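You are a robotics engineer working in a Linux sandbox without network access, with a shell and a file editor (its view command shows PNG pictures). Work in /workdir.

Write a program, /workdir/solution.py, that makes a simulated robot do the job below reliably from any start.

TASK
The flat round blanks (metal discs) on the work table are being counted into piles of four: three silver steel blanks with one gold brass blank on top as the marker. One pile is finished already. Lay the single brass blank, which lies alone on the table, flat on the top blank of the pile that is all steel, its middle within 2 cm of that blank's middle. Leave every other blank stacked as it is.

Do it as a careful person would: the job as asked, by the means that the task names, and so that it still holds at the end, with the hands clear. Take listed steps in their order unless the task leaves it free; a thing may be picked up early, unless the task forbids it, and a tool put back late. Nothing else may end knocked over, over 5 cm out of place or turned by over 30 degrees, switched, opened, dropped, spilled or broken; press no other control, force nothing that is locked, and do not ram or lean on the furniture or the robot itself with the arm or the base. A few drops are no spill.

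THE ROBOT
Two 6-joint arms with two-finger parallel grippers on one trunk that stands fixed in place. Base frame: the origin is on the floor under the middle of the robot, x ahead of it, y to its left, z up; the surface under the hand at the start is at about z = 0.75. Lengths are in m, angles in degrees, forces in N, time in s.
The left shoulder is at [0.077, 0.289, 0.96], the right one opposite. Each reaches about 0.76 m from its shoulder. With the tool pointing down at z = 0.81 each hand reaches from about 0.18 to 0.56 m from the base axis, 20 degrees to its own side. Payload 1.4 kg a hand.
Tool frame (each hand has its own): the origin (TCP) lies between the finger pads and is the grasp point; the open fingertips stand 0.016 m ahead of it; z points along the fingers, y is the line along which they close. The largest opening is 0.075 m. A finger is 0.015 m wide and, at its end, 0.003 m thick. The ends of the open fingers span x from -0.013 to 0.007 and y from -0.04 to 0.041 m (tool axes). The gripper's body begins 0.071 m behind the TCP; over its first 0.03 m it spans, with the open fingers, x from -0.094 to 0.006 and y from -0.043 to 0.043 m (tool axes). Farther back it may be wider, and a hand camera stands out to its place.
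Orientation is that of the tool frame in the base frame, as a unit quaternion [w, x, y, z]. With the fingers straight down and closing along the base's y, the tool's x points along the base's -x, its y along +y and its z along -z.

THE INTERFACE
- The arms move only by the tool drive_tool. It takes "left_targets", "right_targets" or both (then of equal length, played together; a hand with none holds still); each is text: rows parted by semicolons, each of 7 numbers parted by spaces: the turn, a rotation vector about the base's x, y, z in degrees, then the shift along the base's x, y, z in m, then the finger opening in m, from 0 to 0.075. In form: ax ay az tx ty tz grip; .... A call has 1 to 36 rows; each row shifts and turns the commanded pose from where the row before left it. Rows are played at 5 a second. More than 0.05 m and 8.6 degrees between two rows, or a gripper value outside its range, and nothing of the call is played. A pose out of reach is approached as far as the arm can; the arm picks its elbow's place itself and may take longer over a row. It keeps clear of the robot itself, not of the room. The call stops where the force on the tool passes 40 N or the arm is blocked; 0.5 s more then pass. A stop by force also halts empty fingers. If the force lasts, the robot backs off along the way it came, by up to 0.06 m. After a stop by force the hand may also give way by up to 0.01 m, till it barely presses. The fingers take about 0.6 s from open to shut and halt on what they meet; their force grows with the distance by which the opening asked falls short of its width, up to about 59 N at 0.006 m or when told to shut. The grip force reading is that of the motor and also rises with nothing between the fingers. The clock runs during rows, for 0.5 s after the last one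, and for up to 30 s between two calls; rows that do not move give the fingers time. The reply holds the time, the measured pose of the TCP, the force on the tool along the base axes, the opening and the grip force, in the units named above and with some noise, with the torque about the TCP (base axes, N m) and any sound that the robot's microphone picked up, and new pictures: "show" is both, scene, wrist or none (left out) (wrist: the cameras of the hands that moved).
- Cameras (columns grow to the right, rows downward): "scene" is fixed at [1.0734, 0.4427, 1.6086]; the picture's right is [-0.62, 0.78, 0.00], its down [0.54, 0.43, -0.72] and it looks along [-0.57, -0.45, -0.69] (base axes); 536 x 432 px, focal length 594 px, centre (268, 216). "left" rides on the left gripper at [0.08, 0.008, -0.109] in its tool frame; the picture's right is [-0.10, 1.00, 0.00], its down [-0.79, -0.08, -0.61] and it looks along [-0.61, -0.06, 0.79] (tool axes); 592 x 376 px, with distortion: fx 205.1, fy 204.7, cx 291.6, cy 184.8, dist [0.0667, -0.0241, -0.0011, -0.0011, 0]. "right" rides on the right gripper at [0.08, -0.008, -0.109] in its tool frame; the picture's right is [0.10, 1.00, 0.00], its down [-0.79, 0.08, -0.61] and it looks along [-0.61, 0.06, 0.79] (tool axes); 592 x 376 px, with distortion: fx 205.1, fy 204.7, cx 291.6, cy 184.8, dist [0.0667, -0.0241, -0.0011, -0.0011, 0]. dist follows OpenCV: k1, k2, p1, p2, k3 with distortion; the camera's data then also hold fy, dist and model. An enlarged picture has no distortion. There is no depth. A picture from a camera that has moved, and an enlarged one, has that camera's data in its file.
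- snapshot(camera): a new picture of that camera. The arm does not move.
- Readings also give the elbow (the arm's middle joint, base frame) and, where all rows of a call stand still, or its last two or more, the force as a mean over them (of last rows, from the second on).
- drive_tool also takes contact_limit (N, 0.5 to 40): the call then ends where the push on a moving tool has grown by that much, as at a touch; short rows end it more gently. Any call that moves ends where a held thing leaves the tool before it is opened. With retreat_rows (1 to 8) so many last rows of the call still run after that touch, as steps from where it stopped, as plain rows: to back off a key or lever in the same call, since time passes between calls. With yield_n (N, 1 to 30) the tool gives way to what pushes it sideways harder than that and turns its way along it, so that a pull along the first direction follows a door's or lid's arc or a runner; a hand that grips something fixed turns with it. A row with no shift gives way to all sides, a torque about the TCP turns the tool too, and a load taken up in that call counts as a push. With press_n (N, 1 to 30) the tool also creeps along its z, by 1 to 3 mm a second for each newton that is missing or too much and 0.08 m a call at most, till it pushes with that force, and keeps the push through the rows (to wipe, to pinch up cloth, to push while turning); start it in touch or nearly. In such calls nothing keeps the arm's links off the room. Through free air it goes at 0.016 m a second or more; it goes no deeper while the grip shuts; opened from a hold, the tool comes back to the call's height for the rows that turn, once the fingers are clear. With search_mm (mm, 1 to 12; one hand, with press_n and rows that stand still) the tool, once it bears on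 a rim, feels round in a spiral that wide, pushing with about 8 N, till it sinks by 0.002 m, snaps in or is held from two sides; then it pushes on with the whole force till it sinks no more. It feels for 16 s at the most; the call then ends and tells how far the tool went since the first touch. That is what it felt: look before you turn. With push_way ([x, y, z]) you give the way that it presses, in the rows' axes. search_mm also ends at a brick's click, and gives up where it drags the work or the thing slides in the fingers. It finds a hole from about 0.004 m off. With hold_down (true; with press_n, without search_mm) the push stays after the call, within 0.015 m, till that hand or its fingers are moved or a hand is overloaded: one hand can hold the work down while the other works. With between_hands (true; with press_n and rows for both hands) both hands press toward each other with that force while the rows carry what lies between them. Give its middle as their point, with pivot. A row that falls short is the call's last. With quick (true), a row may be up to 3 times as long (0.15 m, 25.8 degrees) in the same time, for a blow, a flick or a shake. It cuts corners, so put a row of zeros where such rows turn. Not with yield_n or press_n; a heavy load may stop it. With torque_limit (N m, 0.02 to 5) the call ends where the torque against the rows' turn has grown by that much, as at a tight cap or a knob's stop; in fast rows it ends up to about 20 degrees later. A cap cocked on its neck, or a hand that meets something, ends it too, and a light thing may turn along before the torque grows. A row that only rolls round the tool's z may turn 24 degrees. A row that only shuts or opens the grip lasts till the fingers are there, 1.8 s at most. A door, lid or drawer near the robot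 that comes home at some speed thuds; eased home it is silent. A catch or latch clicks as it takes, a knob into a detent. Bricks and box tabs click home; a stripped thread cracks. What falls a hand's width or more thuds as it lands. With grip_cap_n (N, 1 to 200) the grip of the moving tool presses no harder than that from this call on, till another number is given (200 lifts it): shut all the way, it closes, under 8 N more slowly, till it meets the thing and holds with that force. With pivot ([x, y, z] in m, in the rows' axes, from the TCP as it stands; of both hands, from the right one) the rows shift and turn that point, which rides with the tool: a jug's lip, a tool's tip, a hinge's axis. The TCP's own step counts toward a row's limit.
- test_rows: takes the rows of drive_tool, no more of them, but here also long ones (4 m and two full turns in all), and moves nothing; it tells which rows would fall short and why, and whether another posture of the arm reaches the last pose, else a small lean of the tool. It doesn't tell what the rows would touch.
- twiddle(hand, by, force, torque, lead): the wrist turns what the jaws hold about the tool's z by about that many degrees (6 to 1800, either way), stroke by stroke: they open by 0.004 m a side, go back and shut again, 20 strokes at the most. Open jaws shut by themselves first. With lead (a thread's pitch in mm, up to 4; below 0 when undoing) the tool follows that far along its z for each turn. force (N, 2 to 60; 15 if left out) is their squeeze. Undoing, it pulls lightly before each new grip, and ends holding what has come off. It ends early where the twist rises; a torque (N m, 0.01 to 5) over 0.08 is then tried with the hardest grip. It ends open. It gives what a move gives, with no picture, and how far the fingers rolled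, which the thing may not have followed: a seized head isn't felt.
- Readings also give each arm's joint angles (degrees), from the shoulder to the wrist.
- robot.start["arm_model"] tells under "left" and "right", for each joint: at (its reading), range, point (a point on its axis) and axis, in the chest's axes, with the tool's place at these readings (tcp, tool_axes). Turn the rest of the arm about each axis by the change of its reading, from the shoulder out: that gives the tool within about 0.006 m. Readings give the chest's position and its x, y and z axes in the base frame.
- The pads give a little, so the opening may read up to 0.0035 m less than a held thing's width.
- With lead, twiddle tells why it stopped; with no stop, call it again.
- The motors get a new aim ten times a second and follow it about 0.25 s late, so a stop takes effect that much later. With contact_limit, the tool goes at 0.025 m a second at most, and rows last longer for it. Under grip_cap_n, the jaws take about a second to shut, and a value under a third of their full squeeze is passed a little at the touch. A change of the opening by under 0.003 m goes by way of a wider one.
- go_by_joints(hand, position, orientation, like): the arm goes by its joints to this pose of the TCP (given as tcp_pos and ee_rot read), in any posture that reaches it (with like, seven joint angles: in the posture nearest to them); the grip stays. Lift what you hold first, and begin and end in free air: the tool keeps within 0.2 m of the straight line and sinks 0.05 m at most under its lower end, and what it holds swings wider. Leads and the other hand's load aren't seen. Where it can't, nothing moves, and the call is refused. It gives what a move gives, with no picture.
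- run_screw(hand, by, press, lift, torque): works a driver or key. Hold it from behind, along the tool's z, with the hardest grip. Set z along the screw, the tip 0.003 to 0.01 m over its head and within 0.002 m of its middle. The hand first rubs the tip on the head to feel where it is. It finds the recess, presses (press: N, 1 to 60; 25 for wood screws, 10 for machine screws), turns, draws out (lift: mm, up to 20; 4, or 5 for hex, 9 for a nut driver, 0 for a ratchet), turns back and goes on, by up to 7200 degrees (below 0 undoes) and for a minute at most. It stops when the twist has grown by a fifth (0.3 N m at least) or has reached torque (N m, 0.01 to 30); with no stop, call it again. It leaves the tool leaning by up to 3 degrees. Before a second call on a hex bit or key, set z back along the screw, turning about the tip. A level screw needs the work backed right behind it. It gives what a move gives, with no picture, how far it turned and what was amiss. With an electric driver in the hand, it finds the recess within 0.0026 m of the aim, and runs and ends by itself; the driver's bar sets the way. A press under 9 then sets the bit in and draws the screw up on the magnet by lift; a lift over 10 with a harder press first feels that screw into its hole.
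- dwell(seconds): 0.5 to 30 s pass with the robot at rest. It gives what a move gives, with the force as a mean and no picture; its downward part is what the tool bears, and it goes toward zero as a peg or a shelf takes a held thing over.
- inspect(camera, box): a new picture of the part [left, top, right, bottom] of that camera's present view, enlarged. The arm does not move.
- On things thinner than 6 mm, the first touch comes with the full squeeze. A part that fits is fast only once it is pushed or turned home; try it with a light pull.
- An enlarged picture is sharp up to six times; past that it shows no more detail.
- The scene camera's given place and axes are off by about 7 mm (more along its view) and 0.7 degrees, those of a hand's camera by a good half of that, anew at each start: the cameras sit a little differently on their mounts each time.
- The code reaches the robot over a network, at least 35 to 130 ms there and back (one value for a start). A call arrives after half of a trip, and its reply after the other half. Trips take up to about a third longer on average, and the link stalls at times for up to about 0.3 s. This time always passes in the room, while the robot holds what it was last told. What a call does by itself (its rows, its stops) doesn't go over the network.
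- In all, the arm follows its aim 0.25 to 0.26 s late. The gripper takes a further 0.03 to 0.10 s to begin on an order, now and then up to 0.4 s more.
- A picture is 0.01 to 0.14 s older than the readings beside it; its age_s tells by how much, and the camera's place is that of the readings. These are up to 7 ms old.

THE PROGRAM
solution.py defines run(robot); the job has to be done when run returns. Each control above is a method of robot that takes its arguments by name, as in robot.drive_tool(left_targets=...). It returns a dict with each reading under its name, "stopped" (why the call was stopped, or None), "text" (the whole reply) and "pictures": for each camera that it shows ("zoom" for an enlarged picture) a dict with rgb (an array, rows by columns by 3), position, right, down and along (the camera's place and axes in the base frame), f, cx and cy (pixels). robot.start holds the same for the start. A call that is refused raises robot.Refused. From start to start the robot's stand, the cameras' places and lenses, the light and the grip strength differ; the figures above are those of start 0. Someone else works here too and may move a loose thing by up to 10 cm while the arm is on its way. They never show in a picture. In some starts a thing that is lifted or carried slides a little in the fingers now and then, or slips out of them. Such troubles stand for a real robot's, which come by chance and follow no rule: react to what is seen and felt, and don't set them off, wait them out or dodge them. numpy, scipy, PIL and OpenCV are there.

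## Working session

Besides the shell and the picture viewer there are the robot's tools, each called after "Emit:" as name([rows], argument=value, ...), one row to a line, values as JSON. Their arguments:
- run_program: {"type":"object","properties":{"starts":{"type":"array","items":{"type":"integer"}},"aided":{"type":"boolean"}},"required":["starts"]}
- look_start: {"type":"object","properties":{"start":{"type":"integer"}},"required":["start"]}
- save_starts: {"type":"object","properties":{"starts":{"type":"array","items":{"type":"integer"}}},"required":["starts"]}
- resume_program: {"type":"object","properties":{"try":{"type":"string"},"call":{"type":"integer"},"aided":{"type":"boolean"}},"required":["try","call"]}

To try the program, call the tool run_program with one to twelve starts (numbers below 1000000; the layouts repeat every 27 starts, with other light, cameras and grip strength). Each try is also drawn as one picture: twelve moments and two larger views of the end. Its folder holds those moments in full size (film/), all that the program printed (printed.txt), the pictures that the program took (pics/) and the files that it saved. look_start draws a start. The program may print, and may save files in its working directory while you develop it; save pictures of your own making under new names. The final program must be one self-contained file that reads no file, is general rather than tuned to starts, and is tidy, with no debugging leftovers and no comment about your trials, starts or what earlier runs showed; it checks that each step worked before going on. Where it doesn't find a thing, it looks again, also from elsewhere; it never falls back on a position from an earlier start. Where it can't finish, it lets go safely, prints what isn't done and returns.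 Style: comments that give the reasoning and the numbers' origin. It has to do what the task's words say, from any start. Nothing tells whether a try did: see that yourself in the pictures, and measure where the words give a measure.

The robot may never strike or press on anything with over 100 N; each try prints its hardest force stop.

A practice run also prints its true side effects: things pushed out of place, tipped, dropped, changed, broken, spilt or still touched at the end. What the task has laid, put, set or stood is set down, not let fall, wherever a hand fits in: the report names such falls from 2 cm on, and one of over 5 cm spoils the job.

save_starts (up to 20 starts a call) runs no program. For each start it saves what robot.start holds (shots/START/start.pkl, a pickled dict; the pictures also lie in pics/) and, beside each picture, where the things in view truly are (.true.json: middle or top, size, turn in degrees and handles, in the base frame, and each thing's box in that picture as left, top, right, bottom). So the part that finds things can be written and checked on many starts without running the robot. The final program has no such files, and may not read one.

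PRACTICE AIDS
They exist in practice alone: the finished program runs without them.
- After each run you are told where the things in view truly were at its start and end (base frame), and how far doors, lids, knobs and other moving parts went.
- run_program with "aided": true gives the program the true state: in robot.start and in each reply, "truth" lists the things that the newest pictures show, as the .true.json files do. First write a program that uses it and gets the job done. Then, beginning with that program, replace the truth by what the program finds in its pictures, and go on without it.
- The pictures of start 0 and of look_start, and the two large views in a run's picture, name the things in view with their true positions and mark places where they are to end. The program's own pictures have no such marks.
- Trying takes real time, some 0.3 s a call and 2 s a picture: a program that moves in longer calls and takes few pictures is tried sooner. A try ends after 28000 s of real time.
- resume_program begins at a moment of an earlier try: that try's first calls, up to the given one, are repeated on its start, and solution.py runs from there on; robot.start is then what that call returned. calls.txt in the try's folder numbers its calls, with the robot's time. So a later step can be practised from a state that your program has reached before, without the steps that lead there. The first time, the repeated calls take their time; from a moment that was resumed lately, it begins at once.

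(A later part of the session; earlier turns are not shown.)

View /workdir/m0.png

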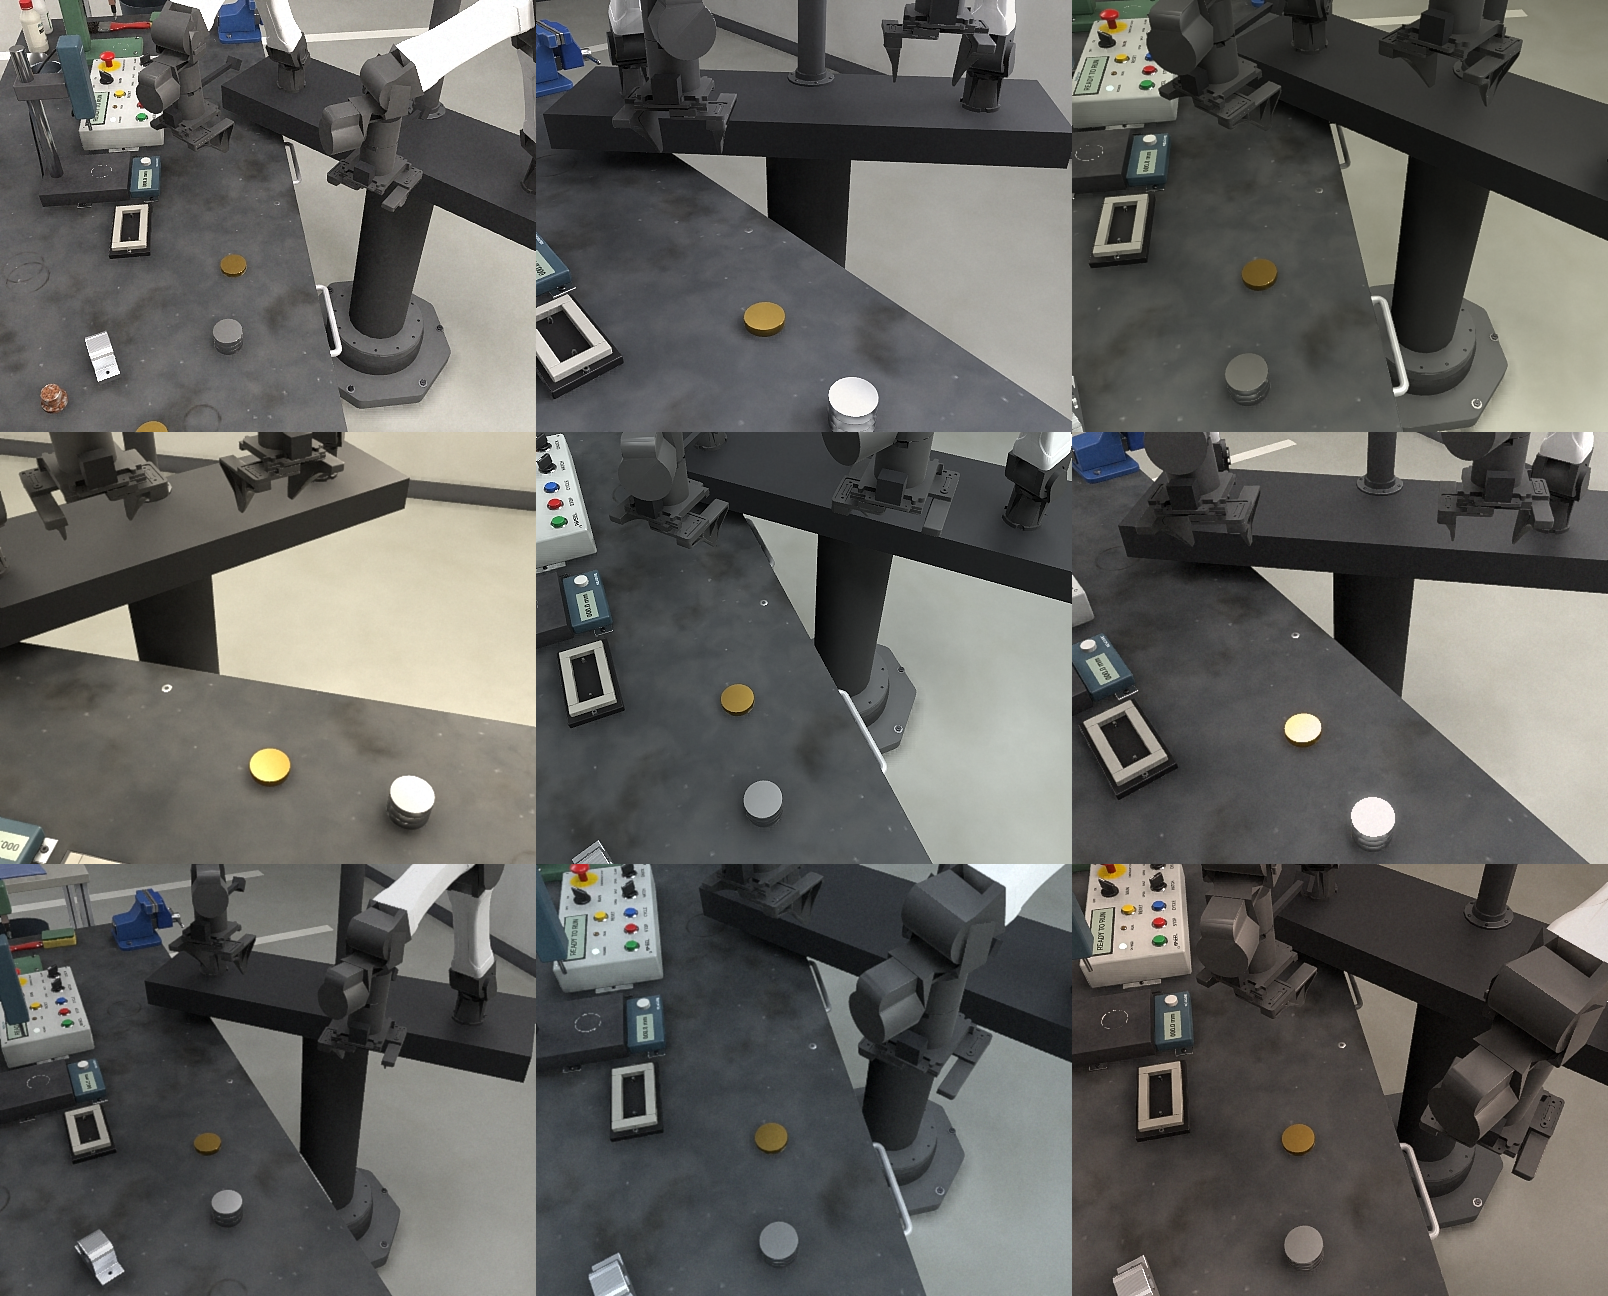

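View /workdir/m1.png

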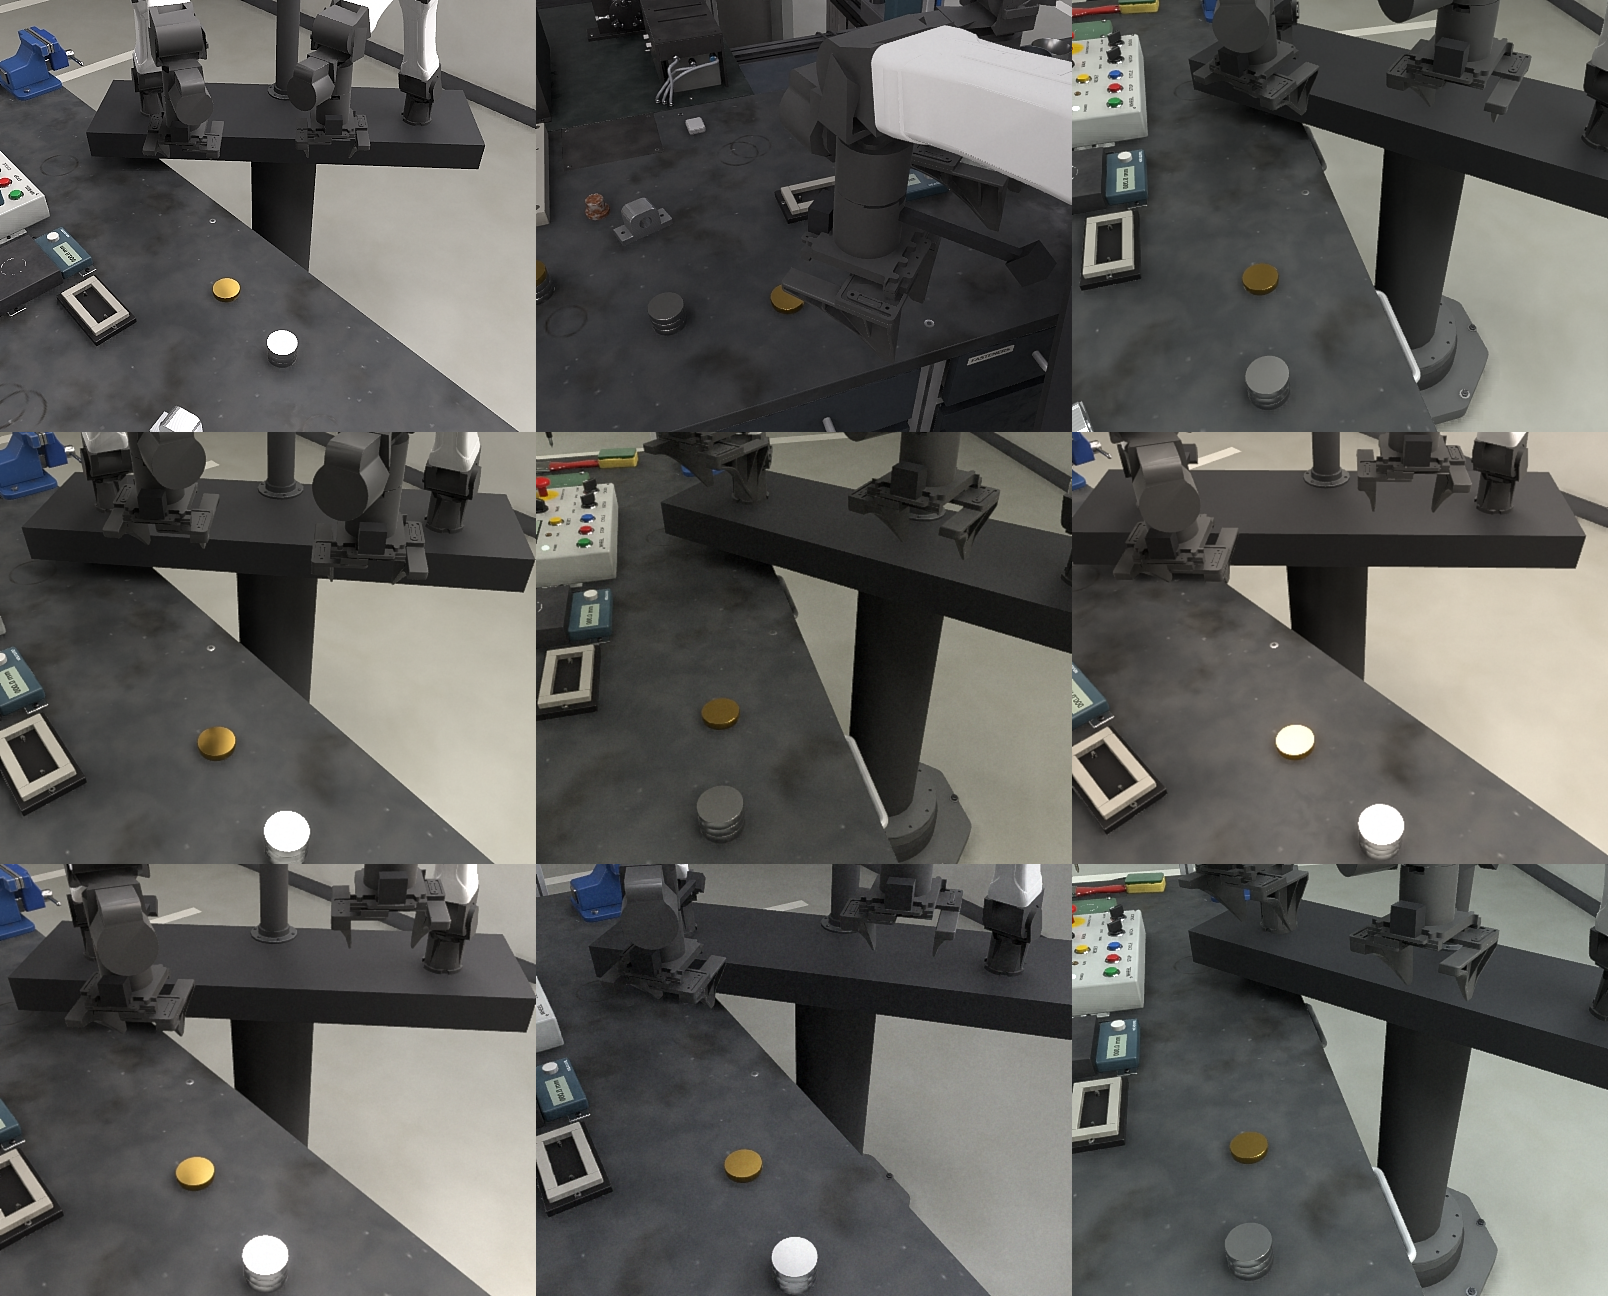

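View /workdir/m2.png

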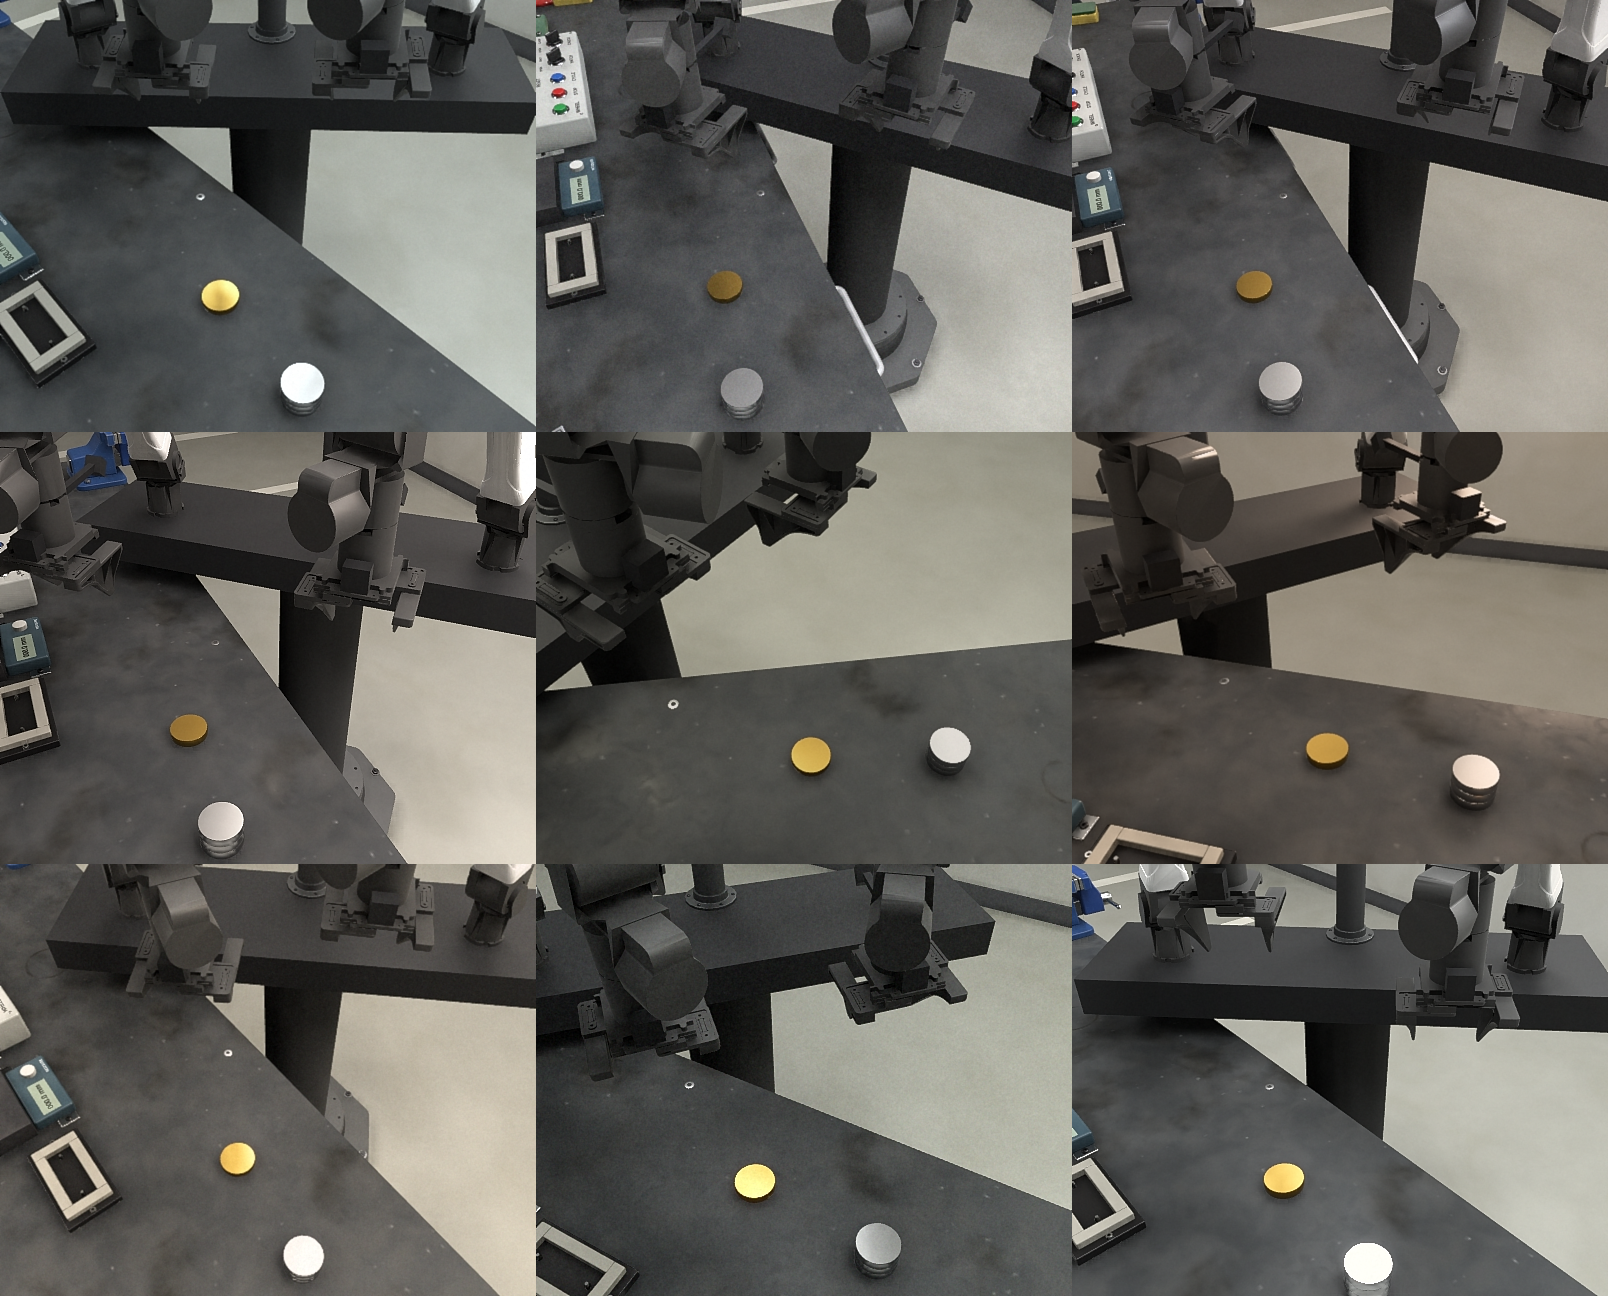

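```bash
cd /workdir; cat > kin.py <<'E'
import pickle,numpy as np
from scipy.spatial.transform import Rotation as Rot
from scipy.optimize import least_squares
d=pickle.load(open('shots/0/start.pkl','rb'))
def fk(m,q,chest=np.array([0,0,.9601])):
    R=np.eye(3);t=np.zeros(3);pts=[]
    for i in range(7):
        a=np.array(m['axis'][i]);p=np.array(m['point'][i])
        pts.append(R@p+t+chest)
        if not a.any(): continue
        r=Rot.from_rotvec(a/np.linalg.norm(a)*np.radians(q[i]-m['at'][i])).as_matrix()
        t=t+R@(p-r@p);R=R@r
    return R@np.array(m['tcp'])+t+chest,R@np.array(m['tool_axes']).T,pts
def ori(yaw,tilt):
    return (Rot.from_euler('z',yaw,degrees=True)*Rot.from_euler('y',180-tilt,degrees=True)).as_matrix()
def ik(m,p,R):
    idx=[0,1,3,4,5,6];rg=np.array(m['range'])[idx]
    def f(x):
        q=np.zeros(7);q[idx]=x
        a,b,_=fk(m,q)
        return np.r_[a-p,0.2*Rot.from_matrix(b@R.T).as_rotvec()]
    r=least_squares(f,np.array(m['at'])[idx],bounds=(rg[:,0],rg[:,1]))
    return r.x,np.linalg.norm(r.fun)
if __name__=='__main__':
    m=d['arm_model']['left']
    for z in (0.765,0.82,0.87):
        for tilt in (0,10,20,25,30,35,40,45,50):
            best=None
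            for r in np.arange(0.40,0.8,0.005):
                q,e=ik(m,np.array([0.06+r,0.3,z]),ori(0,tilt))
                if e<5e-4: best=(round(r,3),q.round(0))
                elif best: break
            print(z,tilt,best)
E
python3 kin.py
```

```text
0.765 0 (np.float64(0.49), array([ 0., 83., 17., 80., 90.,  0.]))
0.765 10 (np.float64(0.53), array([ 0., 79., 24., 66., 90.,  0.]))
0.765 20 (np.float64(0.575), array([ 0., 84., 15., 61., 90.,  0.]))
0.765 25 (np.float64(0.595), array([ 0., 82., 22., 52., 90.,  0.]))
0.765 30 (np.float64(0.615), array([ 0., 81., 24., 45., 90.,  0.]))
0.765 35 (np.float64(0.635), array([ 0., 82., 25., 39., 90.,  0.]))
0.765 40 (np.float64(0.655), array([ 0., 84., 23., 33., 90.,  0.]))
0.765 45 (np.float64(0.675), array([ 0., 89., 14., 32., 90.,  0.]))
0.765 50 (np.float64(0.69), array([ 0., 86., 24., 20., 90.,  0.]))
0.82 0 (np.float64(0.48), array([ 0., 73., 25., 82., 90.,  0.]))
0.82 10 (np.float64(0.52), array([ 0., 71., 28., 71., 90.,  0.]))
0.82 20 (np.float64(0.565), array([ 0., 74., 24., 62., 90.,  0.]))
0.82 25 (np.float64(0.585), array([ 0., 72., 28., 55., 90.,  0.]))
0.82 30 (np.float64(0.61), array([ 0., 78., 18., 54., 90.,  0.]))
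0.82 35 (np.float64(0.63), array([ 0., 77., 22., 46., 90.,  0.]))
0.82 40 (np.float64(0.65), array([ 0., 77., 24., 39., 90.,  0.]))
0.82 45 (np.float64(0.67), array([ 0., 79., 22., 34., 90.,  0.]))
0.82 50 (np.float64(0.69), array([ 0., 85., 14., 32., 90.,  0.]))
0.87 0 (np.float64(0.465), array([ 0., 65., 29., 85., 90.,  0.]))
0.87 10 (np.float64(0.51), array([ 0., 69., 21., 80., 90.,  0.]))
0.87 20 (np.float64(0.555), array([ 0., 73., 14., 73., 90.,  0.]))
0.87 25 (np.float64(0.575), array([ 0., 69., 23., 63., 90.,  0.]))
0.87 30 (np.float64(0.595), array([ 0., 67., 28., 55., 90.,  0.]))
0.87 35 (np.float64(0.62), array([ 0., 72., 20., 53., 90.,  0.]))
0.87 40 (np.float64(0.64), array([ 0., 71., 24., 45., 90.,  0.]))
0.87 45 (np.float64(0.66), array([ 0., 72., 26., 38., 90.,  0.]))
0.87 50 (np.float64(0.68), array([ 0., 73., 25., 31., 90.,  0.]))
```

```bash
cd /workdir; python3 -c "
from PIL import Image
im=Image.new('RGB',(592*2,376*3))
for i,(s,c) in enumerate([(1,'left'),(6,'left'),(8,'left'),(21,'left'),(14,'right'),(25,'left')]):
    im.paste(Image.open(f'shots/{s}/pics/000_{c}.png'),(i%2*592,i//2*376))
im.save('m0.png')"
```

```text
(no output)
```

View /workdir/m0.png

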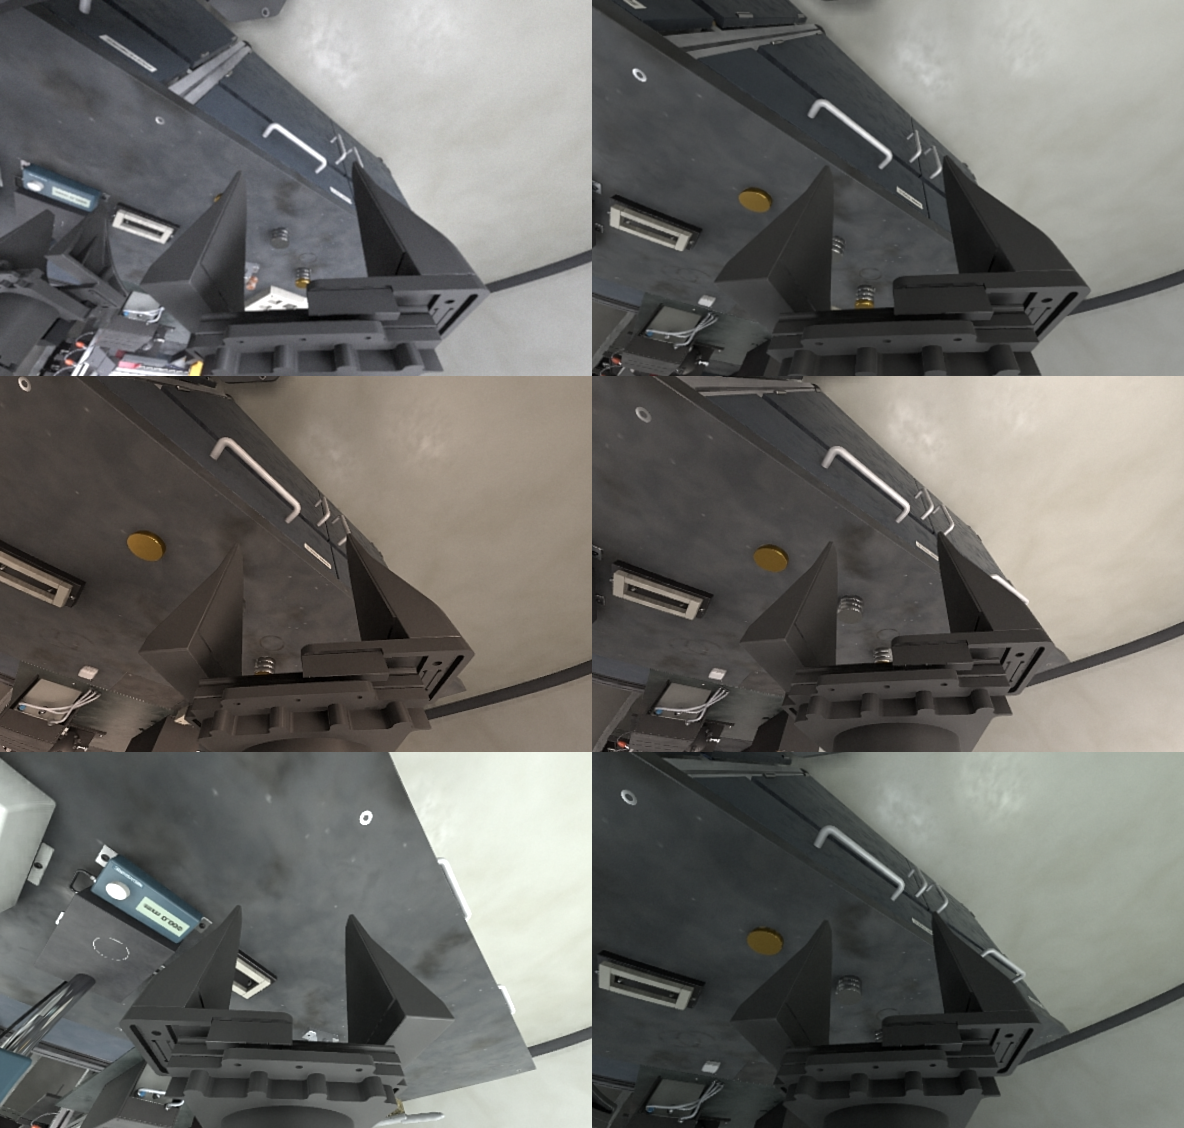

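```bash
cd /workdir; cat > k2.py <<'E'
from kin import *
m=d['arm_model']['left']
# zero-ish geometry
q0=np.array([0,90,0,0,0,90,0.]);p,R,pts=fk(m,q0);print(p,R.round(3));print(np.round(pts,4))
m2=d['arm_model']['right'];p,R,pts=fk(m2,q0);print(p,R.round(3));print(np.round(pts,4))
idx=[0,1,3,4,5,6];rg=np.array(m['range'])[idx].astype(float)
from scipy.optimize import minimize
for tilt in (-50,-40,-30,-20,-10,0,10,20,30,35,40,45):
    best=None
    for r6 in (-110,0,110):
      for j5 in (60,120):
        def F(x):
            q=np.zeros(7);q[idx]=np.r_[0,x];return fk(m,q)
        def cons(x):
            p,R,_=F(x);return [ (p[2]-0.81)*100, R[2,1]*20, (R[2,0]+np.sin(np.radians(tilt)))*20]
        r=minimize(lambda x:-100*np.hypot(*(F(x)[0][:2]-[0.06,0.3])),[75,25,60,j5,r6],bounds=[(a+3,b-3) for a,b in rg[1:]],constraints={'type':'eq','fun':cons},method='SLSQP',options=dict(maxiter=300))
        if r.success and (best is None or r.fun<best.fun): best=r
    print(tilt,round(-best.fun/100,3),best.x.round(0))
E
python3 k2.py
```

```text
[0.82928993 0.29999814 0.97607509] [[-0.  0.  1.]
 [ 0.  1. -0.]
 [-1.  0. -0.]]
[[0.06   0.3    0.9192]
 [0.08   0.3    0.9601]
 [0.08   0.3    0.9601]
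 [0.344  0.2999 0.9601]
 [0.589  0.3    1.0201]
 [0.663  0.3    1.0595]
 [0.6983 0.3    1.0201]]
[ 0.8292581  -0.29999413  0.97609073] [[ 0. -0.  1.]
 [ 0.  1.  0.]
 [-1.  0.  0.]]
[[ 0.06   -0.3     0.9192]
 [ 0.08   -0.3     0.9601]
 [ 0.08   -0.3     0.9601]
 [ 0.344  -0.3     0.9601]
 [ 0.589  -0.3     1.0201]
 [ 0.6629 -0.3001  1.0596]
 [ 0.6983 -0.3     1.0201]]
-50 0.623 [  91.   14.   57.  137. -115.]
-40 0.618 [  88.   14.   63.  127. -115.]
-30 0.606 [  85.   14.   69.  118. -115.]
-20 0.589 [  83.   14.   75.  108. -115.]
-10 0.57 [  81.   14.   81.   99. -115.]
0 0.548 [  79.   16.   85.   90. -115.]
10 0.527 [ 78.  16.  85.  80. -85.]
20 0.569 [80. 14. 66. 90. -0.]
30 0.612 [81. 14. 55. 90. -0.]
35 0.633 [82. 14. 49. 90. -0.]
40 0.653 [83. 14. 43. 90. -0.]
45 0.672 [84. 14. 37. 90. -0.]
```

```bash
cd /workdir; cat > xlib.py <<'E'
import pickle, numpy as np, cv2
from scipy.spatial.transform import Rotation as Rot
np.set_printoptions(precision=4,suppress=True,linewidth=160)
def ori(yaw,tilt):
    return (Rot.from_euler('z',yaw,degrees=True)*Rot.from_euler('y',180-tilt,degrees=True))
def pose(r,h):
    w,x,y,z=r[h+'_ee_rot']; return np.array(r[h+'_tcp_pos']),Rot.from_quat([x,y,z,w])
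def proj(c,P):
    d=np.atleast_2d(P)-c['position'];x=d@c['right'];y=d@c['down'];z=d@c['along'];x=x/z;y=y/z
    if 'dist' in c and c['dist'] is not None:
        k1,k2,p1,p2,k3=c['dist'];r2=x*x+y*y;k=1+k1*r2+k2*r2*r2+k3*r2**3
        x,y=x*k+2*p1*x*y+p2*(r2+2*x*x),y*k+p1*(r2+2*y*y)+2*p2*x*y
    return np.c_[c['cx']+c['f']*x,c['cy']+c.get('fy',c['f'])*y]
class X:
    def __init__(s,robot):
        s.robot=robot;s.r=robot.start;s.log=[('start',robot.start)];s.grip={'left':.075,'right':.075}
    def keep(s,tag,r):
        s.log.append((tag,r));return r
    def say(s,h,tag=''):
        p,R=pose(s.r,h);z=R.apply([0,0,1]);y=R.apply([0,1,0])
        print(tag,'t',s.r['clock'],p,'tilt %.1f roll %.1f'%(np.degrees(np.arccos(-z[2])),np.degrees(np.arcsin(y[2]))),'F',s.r[h+'_force'],'w',s.r[h+'_grip_width'],s.r[h+'_finger_force'],'q',s.r[h+'_joint angles'],s.r['stopped'] or '')
    def step(s,h,dp,dr=np.zeros(3),n=None,hold=1,sp=0.03,tag='',**kw):
        dp=np.array(dp,float)
        n=n or int(max(1,np.ceil(np.linalg.norm(dp)/sp),np.ceil(np.linalg.norm(dr)/6)))
        row=' '.join('%.5f'%v for v in [*(dr/n),*(dp/n),s.grip[h]]);z='0 0 0 0 0 0 %.5f'%s.grip[h]
        s.r=s.robot.drive_tool(**{h+'_targets':';'.join([row]*n+[z]*hold)},**kw);s.keep(tag,s.r);s.say(h,tag)
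    def go(s,h,p,R,**kw):
        p0,R0=pose(s.r,h);s.step(h,np.array(p)-p0,(R*R0.inv()).as_rotvec(degrees=True),**kw)
    def zoom(s,cam,P,size,tag=''):
        c=s.keep(tag+'_full',s.robot.snapshot(camera=cam))['pictures'][cam]
        u,v=proj(c,P)[0];H,W=c['rgb'].shape[:2];k=c['f']*size/np.linalg.norm(P-c['position'])
        b=[int(max(0,u-k)),int(max(0,v-k*.75)),int(min(W,u+k)),int(min(H,v+k*.75))]
        try: return s.keep(tag,s.robot.inspect(camera=cam,box=b))
        except s.robot.Refused as e: print('refused',b,e)
    def save(s):
        pickle.dump(s.log,open('log.pkl','wb'))
def truth(r,name):
    t=[t for t in r['truth'] if t['name']==name] if isinstance(r['truth'],list) else None
    return np.array(max(t,key=lambda t:t['centre'][2])['centre'])
E
cat xlib.py > solution.py; cat >> solution.py <<'E'
def run(robot):
    x=X(robot)
    print(type(robot.start['truth']),str(robot.start['truth'])[:200])
    B=truth(robot.start,'brass blank');S=truth(robot.start,'steel blank')
    x.go('right',[0.27,-0.30,1.0],ori(0,0),tag='park')
    yaw=np.degrees(np.arctan2(B[1]-.3,B[0]-.06));u=np.array([np.cos(np.radians(yaw)),np.sin(np.radians(yaw)),0])
    R=ori(yaw,42)
    T=B-0.06*u+[0,0,0.10];print(T)
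    x.go('left',T,R,tag='a');print(x.r['text'])
    x.step('left',[0,0,0],tag='still')
    x.go('left',T,R,tag='a2');x.go('left',T,R,tag='a3')
    x.zoom('left',B,0.07,'zl');x.zoom('scene',pose(x.r,'left')[0]-.06*u,0.13,'zs')
    T=B-0.01*u+[0,0,0.05];print(T)
    x.go('left',T,R,tag='b');x.go('left',T,R,tag='b2')
    x.zoom('left',B,0.07,'zl');x.zoom('scene',pose(x.r,'left')[0],0.06,'zs');x.zoom('right',pose(x.r,'left')[0]-.06*u,0.13,'zr')
    for i in range(6): x.step('left',[0,0,-0.002],tag='dn')
    for i in range(6): x.step('left',[0,0,0.002],tag='up')
    for i in range(4): x.step('left',[0.002,0,0],tag='x')
    for i in range(4): x.step('left',[0,0.002,0],tag='y')
    x.zoom('left',B,0.07,'zl')
    x.save()
E
```

```text
(no output)
```

Emit:
run_program(starts=[0], aided=true)

```text
start 0: the program ran to its end; ended at 30 s after 39 calls; force stops 0; side effects: none; picture: runs/003_start0/film.png
truly, at the start (base frame, m): brass blank middle [0.516, -0.092, 0.756], turned -135.0 degrees; steel blank middle [0.651, 0.014, 0.779], turned -135.0 degrees; white measure button middle [0.414, -0.443, 0.776], slid to -0.0 (shut 0.0, open 0.004); gauge probe middle [0.506, -0.484, 0.975], slid to 0.0 (shut 0.0, open 0.11); green wheel button middle [0.332, -0.537, 0.814], slid to -0.0 (shut 0.0, open 0.004); third table drawer middle [0.21, -0.385, 0.63], slid to 0.0 (shut 0.0, open 0.34); steel blank middle [0.651, 0.014, 0.767], turned -135.0 degrees; steel blank middle [0.651, 0.014, 0.756], turned -135.0 degrees; second table drawer middle [0.561, -0.033, 0.63], slid to 0.0 (shut 0.0, open 0.34); yellow reset button middle [0.296, -0.657, 0.814], slid to -0.0 (shut 0.0, open 0.004)
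truly, at the end (base frame, m): brass blank middle [0.474, -0.123, 0.756], turned -128.0 degrees; steel blank middle [0.651, 0.014, 0.779], turned -135.0 degrees; steel blank middle [0.651, 0.014, 0.767], turned -135.0 degrees; steel blank middle [0.651, 0.014, 0.756], turned -135.0 degrees; second table drawer middle [0.561, -0.033, 0.63], slid to 0.0 (shut 0.0, open 0.34); aluminium bearing housing middle [0.806, -0.127, 0.775], turned -117.0 degrees; gauge probe middle [0.506, -0.484, 0.975], slid to 0.0 (shut 0.0, open 0.11); white measure button middle [0.414, -0.443, 0.776], slid to -0.0 (shut 0.0, open 0.004); green wheel button middle [0.332, -0.537, 0.814], slid to -0.0 (shut 0.0, open 0.004); red stop button middle [0.293, -0.576, 0.814], slid to -0.0 (shut 0.0, open 0.004); blue cycle button middle [0.255, -0.615, 0.814], slid to -0.0 (shut 0.0, open 0.004); brass blank middle [0.863, 0.057, 0.791], turned -135.0 degrees; steel blank middle [0.863, 0.057, 0.779], turned -135.0 degrees; steel blank middle [0.863, 0.057, 0.767], turned -135.0 degrees; steel blank middle [0.863, 0.057, 0.756], turned -135.0 degrees; third table drawer middle [0.21, -0.385, 0.63], slid to 0.0 (shut 0.0, open 0.34)
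truly, parts that move: white measure button slides from 0 (shut) to 4 (open) mm: -0 at the start, -0 to -0 on the way, -0 at the end; gauge probe slides from 0 (shut) to 110 (open) mm: 0 at the start, 0 to 0 on the way, 0 at the end; green wheel button slides from 0 (shut) to 4 (open) mm: -0 at the start, -0 to -0 on the way, -0 at the end; third table drawer slides from 0 (shut) to 340 (open) mm: 0 at the start, 0 to 0 on the way, 0 at the end; second table drawer slides from 0 (shut) to 340 (open) mm: 0 at the start, 0 to 0 on the way, 0 at the end; yellow reset button slides from 0 (shut) to 4 (open) mm: -0 at the start, -0 to -0 on the way, -0 at the end; red stop button slides from 0 (shut) to 4 (open) mm: -0 at the start, -0 to -0 on the way, -0 at the end; blue cycle button slides from 0 (shut) to 4 (open) mm: -0 at the start, -0 to -0 on the way, -0 at the end
0] 
dn t 12.6 [ 0.5073 -0.0859  0.8021] tilt 41.3 roll 0.0 F [-4.0, 2.4, 1.3] w 0.0749 0.0 q [40.8, 54.4, 0.0, 73.3, 11.0, 90.1, 0.0] 
dn t 13.6 [ 0.5074 -0.086   0.8005] tilt 41.3 roll 0.1 F [-2.2, 2.6, 2.3] w 0.0749 0.0 q [40.8, 54.6, 0.0, 73.3, 10.9, 90.1, 0.0] 
dn t 14.6 [ 0.5079 -0.0865  0.7987] tilt 41.3 roll 0.0 F [-1.0, 1.2, 2.0] w 0.0749 0.0 q [40.8, 54.9, 0.0, 73.3, 10.4, 90.1, 0.0] 
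dn t 15.5 [ 0.5081 -0.0865  0.7974] tilt 41.5 roll 0.0 F [-0.8, 0.7, 2.8] w 0.0749 0.1 q [40.8, 55.0, 0.0, 73.3, 10.2, 90.1, 0.0] 
dn t 16.5 [ 0.5084 -0.0866  0.7955] tilt 41.5 roll 0.0 F [-1.3, 0.9, 1.7] w 0.0749 0.2 q [40.8, 55.2, 0.0, 73.3, 9.9, 90.1, 0.0] 
up t 17.5 [ 0.5081 -0.0869  0.7956] tilt 41.5 roll 0.1 F [-1.5, 2.7, 1.9] w 0.0749 0.0 q [40.8, 55.2, 0.0, 73.3, 10.0, 90.1, 0.0] 
up t 18.4 [ 0.5084 -0.0866  0.7957] tilt 41.5 roll 0.0 F [-2.3, 3.0, 0.8] w 0.0749 0.1 q [40.8, 55.2, 0.0, 73.3, 10.0, 90.1, 0.0] 
up t 19.4 [ 0.5084 -0.0864  0.7957] tilt 41.5 roll 0.0 F [-1.9, 2.3, 1.3] w 0.0749 0.0 q [40.8, 55.2, 0.0, 73.3, 10.0, 90.1, 0.0] 
up t 20.4 [ 0.5077 -0.0862  0.7955] tilt 41.3 roll 0.1 F [-1.0, 0.7, 0.2] w 0.0749 0.1 q [40.8, 55.2, 0.0, 73.3, 10.2, 90.1, 0.0] 
up t 21.3 [ 0.5071 -0.0863  0.7955] tilt 41.1 roll 0.1 F [1.1, -0.8, -0.4] w 0.0749 0.0 q [40.8, 55.2, 0.0, 73.3, 10.4, 90.1, 0.0] 
up t 22.3 [ 0.5062 -0.085   0.7945] tilt 40.7 roll 0.1 F [-0.9, 1.4, -1.5] w 0.0749 0.1 q [40.8, 55.2, 0.0, 73.3, 10.8, 90.1, 0.0] 
x t 23.3 [ 0.5068 -0.0848  0.7953] tilt 40.7 roll -0.0 F [-1.8, 2.1, -0.5] w 0.0749 0.1 q [40.7, 55.2, 0.0, 73.0, 11.1, 90.0, 0.0] 
x t 24.2 [ 0.5102 -0.0862  0.8004] tilt 41.2 roll 0.0 F [-3.2, 3.4, 0.7] w 0.0749 0.0 q [40.6, 55.2, 0.0, 72.0, 11.6, 90.0, -0.1] 
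x t 25.2 [ 0.5126 -0.0872  0.803 ] tilt 41.4 roll 0.1 F [-5.1, 4.1, 0.5] w 0.0749 0.1 q [40.6, 55.3, 0.0, 71.4, 11.9, 90.0, -0.1] 
x t 26.2 [ 0.5145 -0.0883  0.8045] tilt 41.7 roll 0.1 F [-5.0, 3.5, -0.1] w 0.0749 0.1 q [40.5, 55.5, 0.0, 70.6, 12.2, 90.0, -0.1] 
y t 27.1 [ 0.5156 -0.0871  0.8047] tilt 41.7 roll 0.0 F [-0.6, -0.3, 1.5] w 0.0749 0.0 q [40.3, 55.5, 0.0, 70.6, 12.2, 89.9, -0.2] 
y t 28.1 [ 0.5158 -0.0851  0.8031] tilt 41.5 roll -0.0 F [0.9, -1.3, 0.2] w 0.0749 0.0 q [40.1, 55.5, 0.0, 70.9, 12.1, 89.7, -0.3] 
y t 29.1 [ 0.5153 -0.0823  0.8004] tilt 41.1 roll -0.0 F [1.6, -1.9, 0.1] w 0.0749 0.0 q [40.0, 55.5, 0.0, 71.4, 12.0, 89.7, -0.4] 
y t 30.1 [ 0.5137 -0.0795  0.7969] tilt 40.6 roll 0.0 F [3.0, -3.3, -0.6] w 0.0749 0.0 q [39.8, 55.5, 0.0, 72.1, 11.8, 89.5, -0.6]
```

```bash
cd /workdir; ls runs/003_start0 runs/003_start0/pics | tr '\n' ' '; head -42 runs/003_start0/printed.txt | cut -c1-200
```

```text
runs/003_start0: calls.txt film film.png log.pkl pics printed.txt solution.py  runs/003_start0/pics: 000_left.json 000_left.png 000_right.json 000_right.png 000_scene.json 000_scene.png 007_left.json 007_left.png 008_zoom.json 008_zoom.png 009_scene.json 009_scene.png 010_zoom.json 010_zoom.png 013_left.json 013_left.png 014_zoom.json 014_zoom.png 015_scene.json 015_scene.png 016_zoom.json 016_zoom.png 017_right.json 017_right.png 018_zoom.json 018_zoom.png 042_left.json 042_left.png 043_zoom.json 043_zoom.png <class 'list'> [{'name': 'brass blank', 'centre': [0.516, -0.092, 0.756], 'size': [0.05, 0.05, 0.012], 'yaw': -135.0, 'tilt': 0, 'foot_top_z': [0.75, 0.762]}, {'name': 'steel blank', 'centre': [0.651,
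park t 2.0 [ 0.2729 -0.3017  0.9996] tilt 0.4 roll -0.3 F [2.2, 1.2, 1.7] w 0.0749 0.0 q [-0.2, -3.1, 0.0, 103.2, 80.0, 90.3, -0.1] 
[ 0.4705 -0.0529  0.856 ]
a t 4.7 [ 0.4705 -0.0494  0.8582] tilt 41.8 roll 0.0 F [-4.0, 3.5, 1.2] w 0.0749 0.0 q [40.4, 37.6, 0.0, 90.1, 10.5, 90.2, 0.3] 
clock: 4.7
left_tcp_pos: [0.4705, -0.0494, 0.8582]
left_ee_rot: [0.335, 0.32, 0.878, -0.122]
left_force: [-4.0, 3.5, 1.2]
left_ft_torque: [0.06, 0.03, 0.05]
left_grip_width: 0.0749
left_finger_force: 0.0
left_joint angles: [40.4, 37.6, 0.0, 90.1, 10.5, 90.2, 0.3]
left_elbow: [0.1981, 0.183, 1.169]
right_tcp_pos: [0.2728, -0.3017, 0.9996]
right_ee_rot: [-0.001, 0.001, 1.0, -0.003]
right_force: [2.6, 0.5, 0.9]
right_ft_torque: [-0.06, -0.03, -0.04]
right_grip_width: 0.0749
right_finger_force: 0.1
right_joint angles: [-0.2, -3.1, 0.0, 103.2, 80.0, 90.3, -0.1]
right_elbow: [0.066, -0.3001, 1.2239]
left joints allow a turn about the tool's z of: [120.0, -120.0]
chest position: [-0.0, 0.0, 0.9601]
chest axes: [[1.0, 0.0, 0.0], [0.0, 1.0, 0.0], [0.0, 0.0, 1.0]]
still t 5.7 [ 0.4706 -0.0494  0.8583] tilt 41.8 roll 0.0 F [-4.3, 4.4, 0.2] w 0.0749 0.1 q [40.4, 37.6, 0.0, 90.1, 10.5, 90.2, 0.3] 
a2 t 6.7 [ 0.4719 -0.0524  0.8568] tilt 42.2 roll 0.1 F [-4.4, 5.9, -0.4] w 0.0749 0.0 q [40.5, 38.2, 0.0, 89.8, 9.8, 90.0, -0.2] 
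a3 t 7.6 [ 0.4707 -0.0545  0.8571] tilt 42.4 roll 0.1 F [-0.1, 0.2, 1.4] w 0.0749 0.1 q [40.8, 38.2, 0.0, 89.8, 9.7, 90.0, -0.1] 
[ 0.5084 -0.0855  0.806 ]
b t 9.3 [ 0.5089 -0.0873  0.8081] tilt 42.5 roll 0.1 F [-0.9, 2.0, -0.3] w 0.0749 0.1 q [40.8, 53.5, 0.0, 74.2, 9.7, 90.1, -0.1] 
b2 t 10.2 [ 0.5083 -0.0861  0.8055] tilt 41.6 roll 0.1 F [-1.7, 1.7, 0.7] w 0.0749 0.1 q [40.8, 54.0, 0.0, 73.3, 11.0, 90.0, 0.0] 
dn t 11.7 [ 0.508  -0.0864  0.8052] tilt 41.6 roll 0.1 F [-2.4, 1.8, 1.4] w 0.0749 0.0 q [40.8, 54.1, 0.0, 73.3, 11.0, 90.1, 0.0] 
dn t 12.6 [ 0.5073 -0.0859  0.8021] tilt 41.3 roll 0.0 F [-4.0, 2.4, 1.3] w 0.0749 0.0 q [40.8, 54.4, 0.0, 73.3, 11.0, 90.1, 0.0] 
dn t 13.6 [ 0.5074 -0.086   0.8005] tilt 41.3 roll 0.1 F [-2.2, 2.6, 2.3] w 0.0749 0.0 q [40.8, 54.6, 0.0, 73.3, 10.9, 90.1, 0.0] 
dn t 14.6 [ 0.5079 -0.0865  0.7987] tilt 41.3 roll 0.0 F [-1.0, 1.2, 2.0] w 0.0749 0.0 q [40.8, 54.9, 0.0, 73.3, 10.4, 90.1, 0.0] 
dn t 15.5 [ 0.5081 -0.0865  0.7974] tilt 41.5 roll 0.0 F [-0.8, 0.7, 2.8] w 0.0749 0.1 q [40.8, 55.0, 0.0, 73.3, 10.2, 90.1, 0.0] 
dn t 16.5 [ 0.5084 -0.0866  0.7955] tilt 41.5 roll 0.0 F [-1.3, 0.9, 1.7] w 0.0749 0.2 q [40.8, 55.2, 0.0, 73.3, 9.9, 90.1, 0.0] 
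up t 17.5 [ 0.5081 -0.0869  0.7956] tilt 41.5 roll 0.1 F [-1.5, 2.7, 1.9] w 0.0749 0.0 q [40.8, 55.2, 0.0, 73.3, 10.0, 90.1, 0.0] 
up t 18.4 [ 0.5084 -0.0866  0.7957] tilt 41.5 roll 0.0 F [-2.3, 3.0, 0.8] w 0.0749 0.1 q [40.8, 55.2, 0.0, 73.3, 10.0, 90.1, 0.0] 
up t 19.4 [ 0.5084 -0.0864  0.7957] tilt 41.5 roll 0.0 F [-1.9, 2.3, 1.3] w 0.0749 0.0 q [40.8, 55.2, 0.0, 73.3, 10.0, 90.1, 0.0] 
up t 20.4 [ 0.5077 -0.0862  0.7955] tilt 41.3 roll 0.1 F [-1.0, 0.7, 0.2] w 0.0749 0.1 q [40.8, 55.2, 0.0, 73.3, 10.2, 90.1, 0.0] 
up t 21.3 [ 0.5071 -0.0863  0.7955] tilt 41.1 roll 0.1 F [1.1, -0.8, -0.4] w 0.0749 0.0 q [40.8, 55.2, 0.0, 73.3, 10.4, 90.1, 0.0] 
up t 22.3 [ 0.5062 -0.085   0.7945] tilt 40.7 roll 0.1 F [-0.9, 1.4, -1.5] w 0.0749 0.1 q [40.8, 55.2, 0.0, 73.3, 10.8, 90.1, 0.0] 
```

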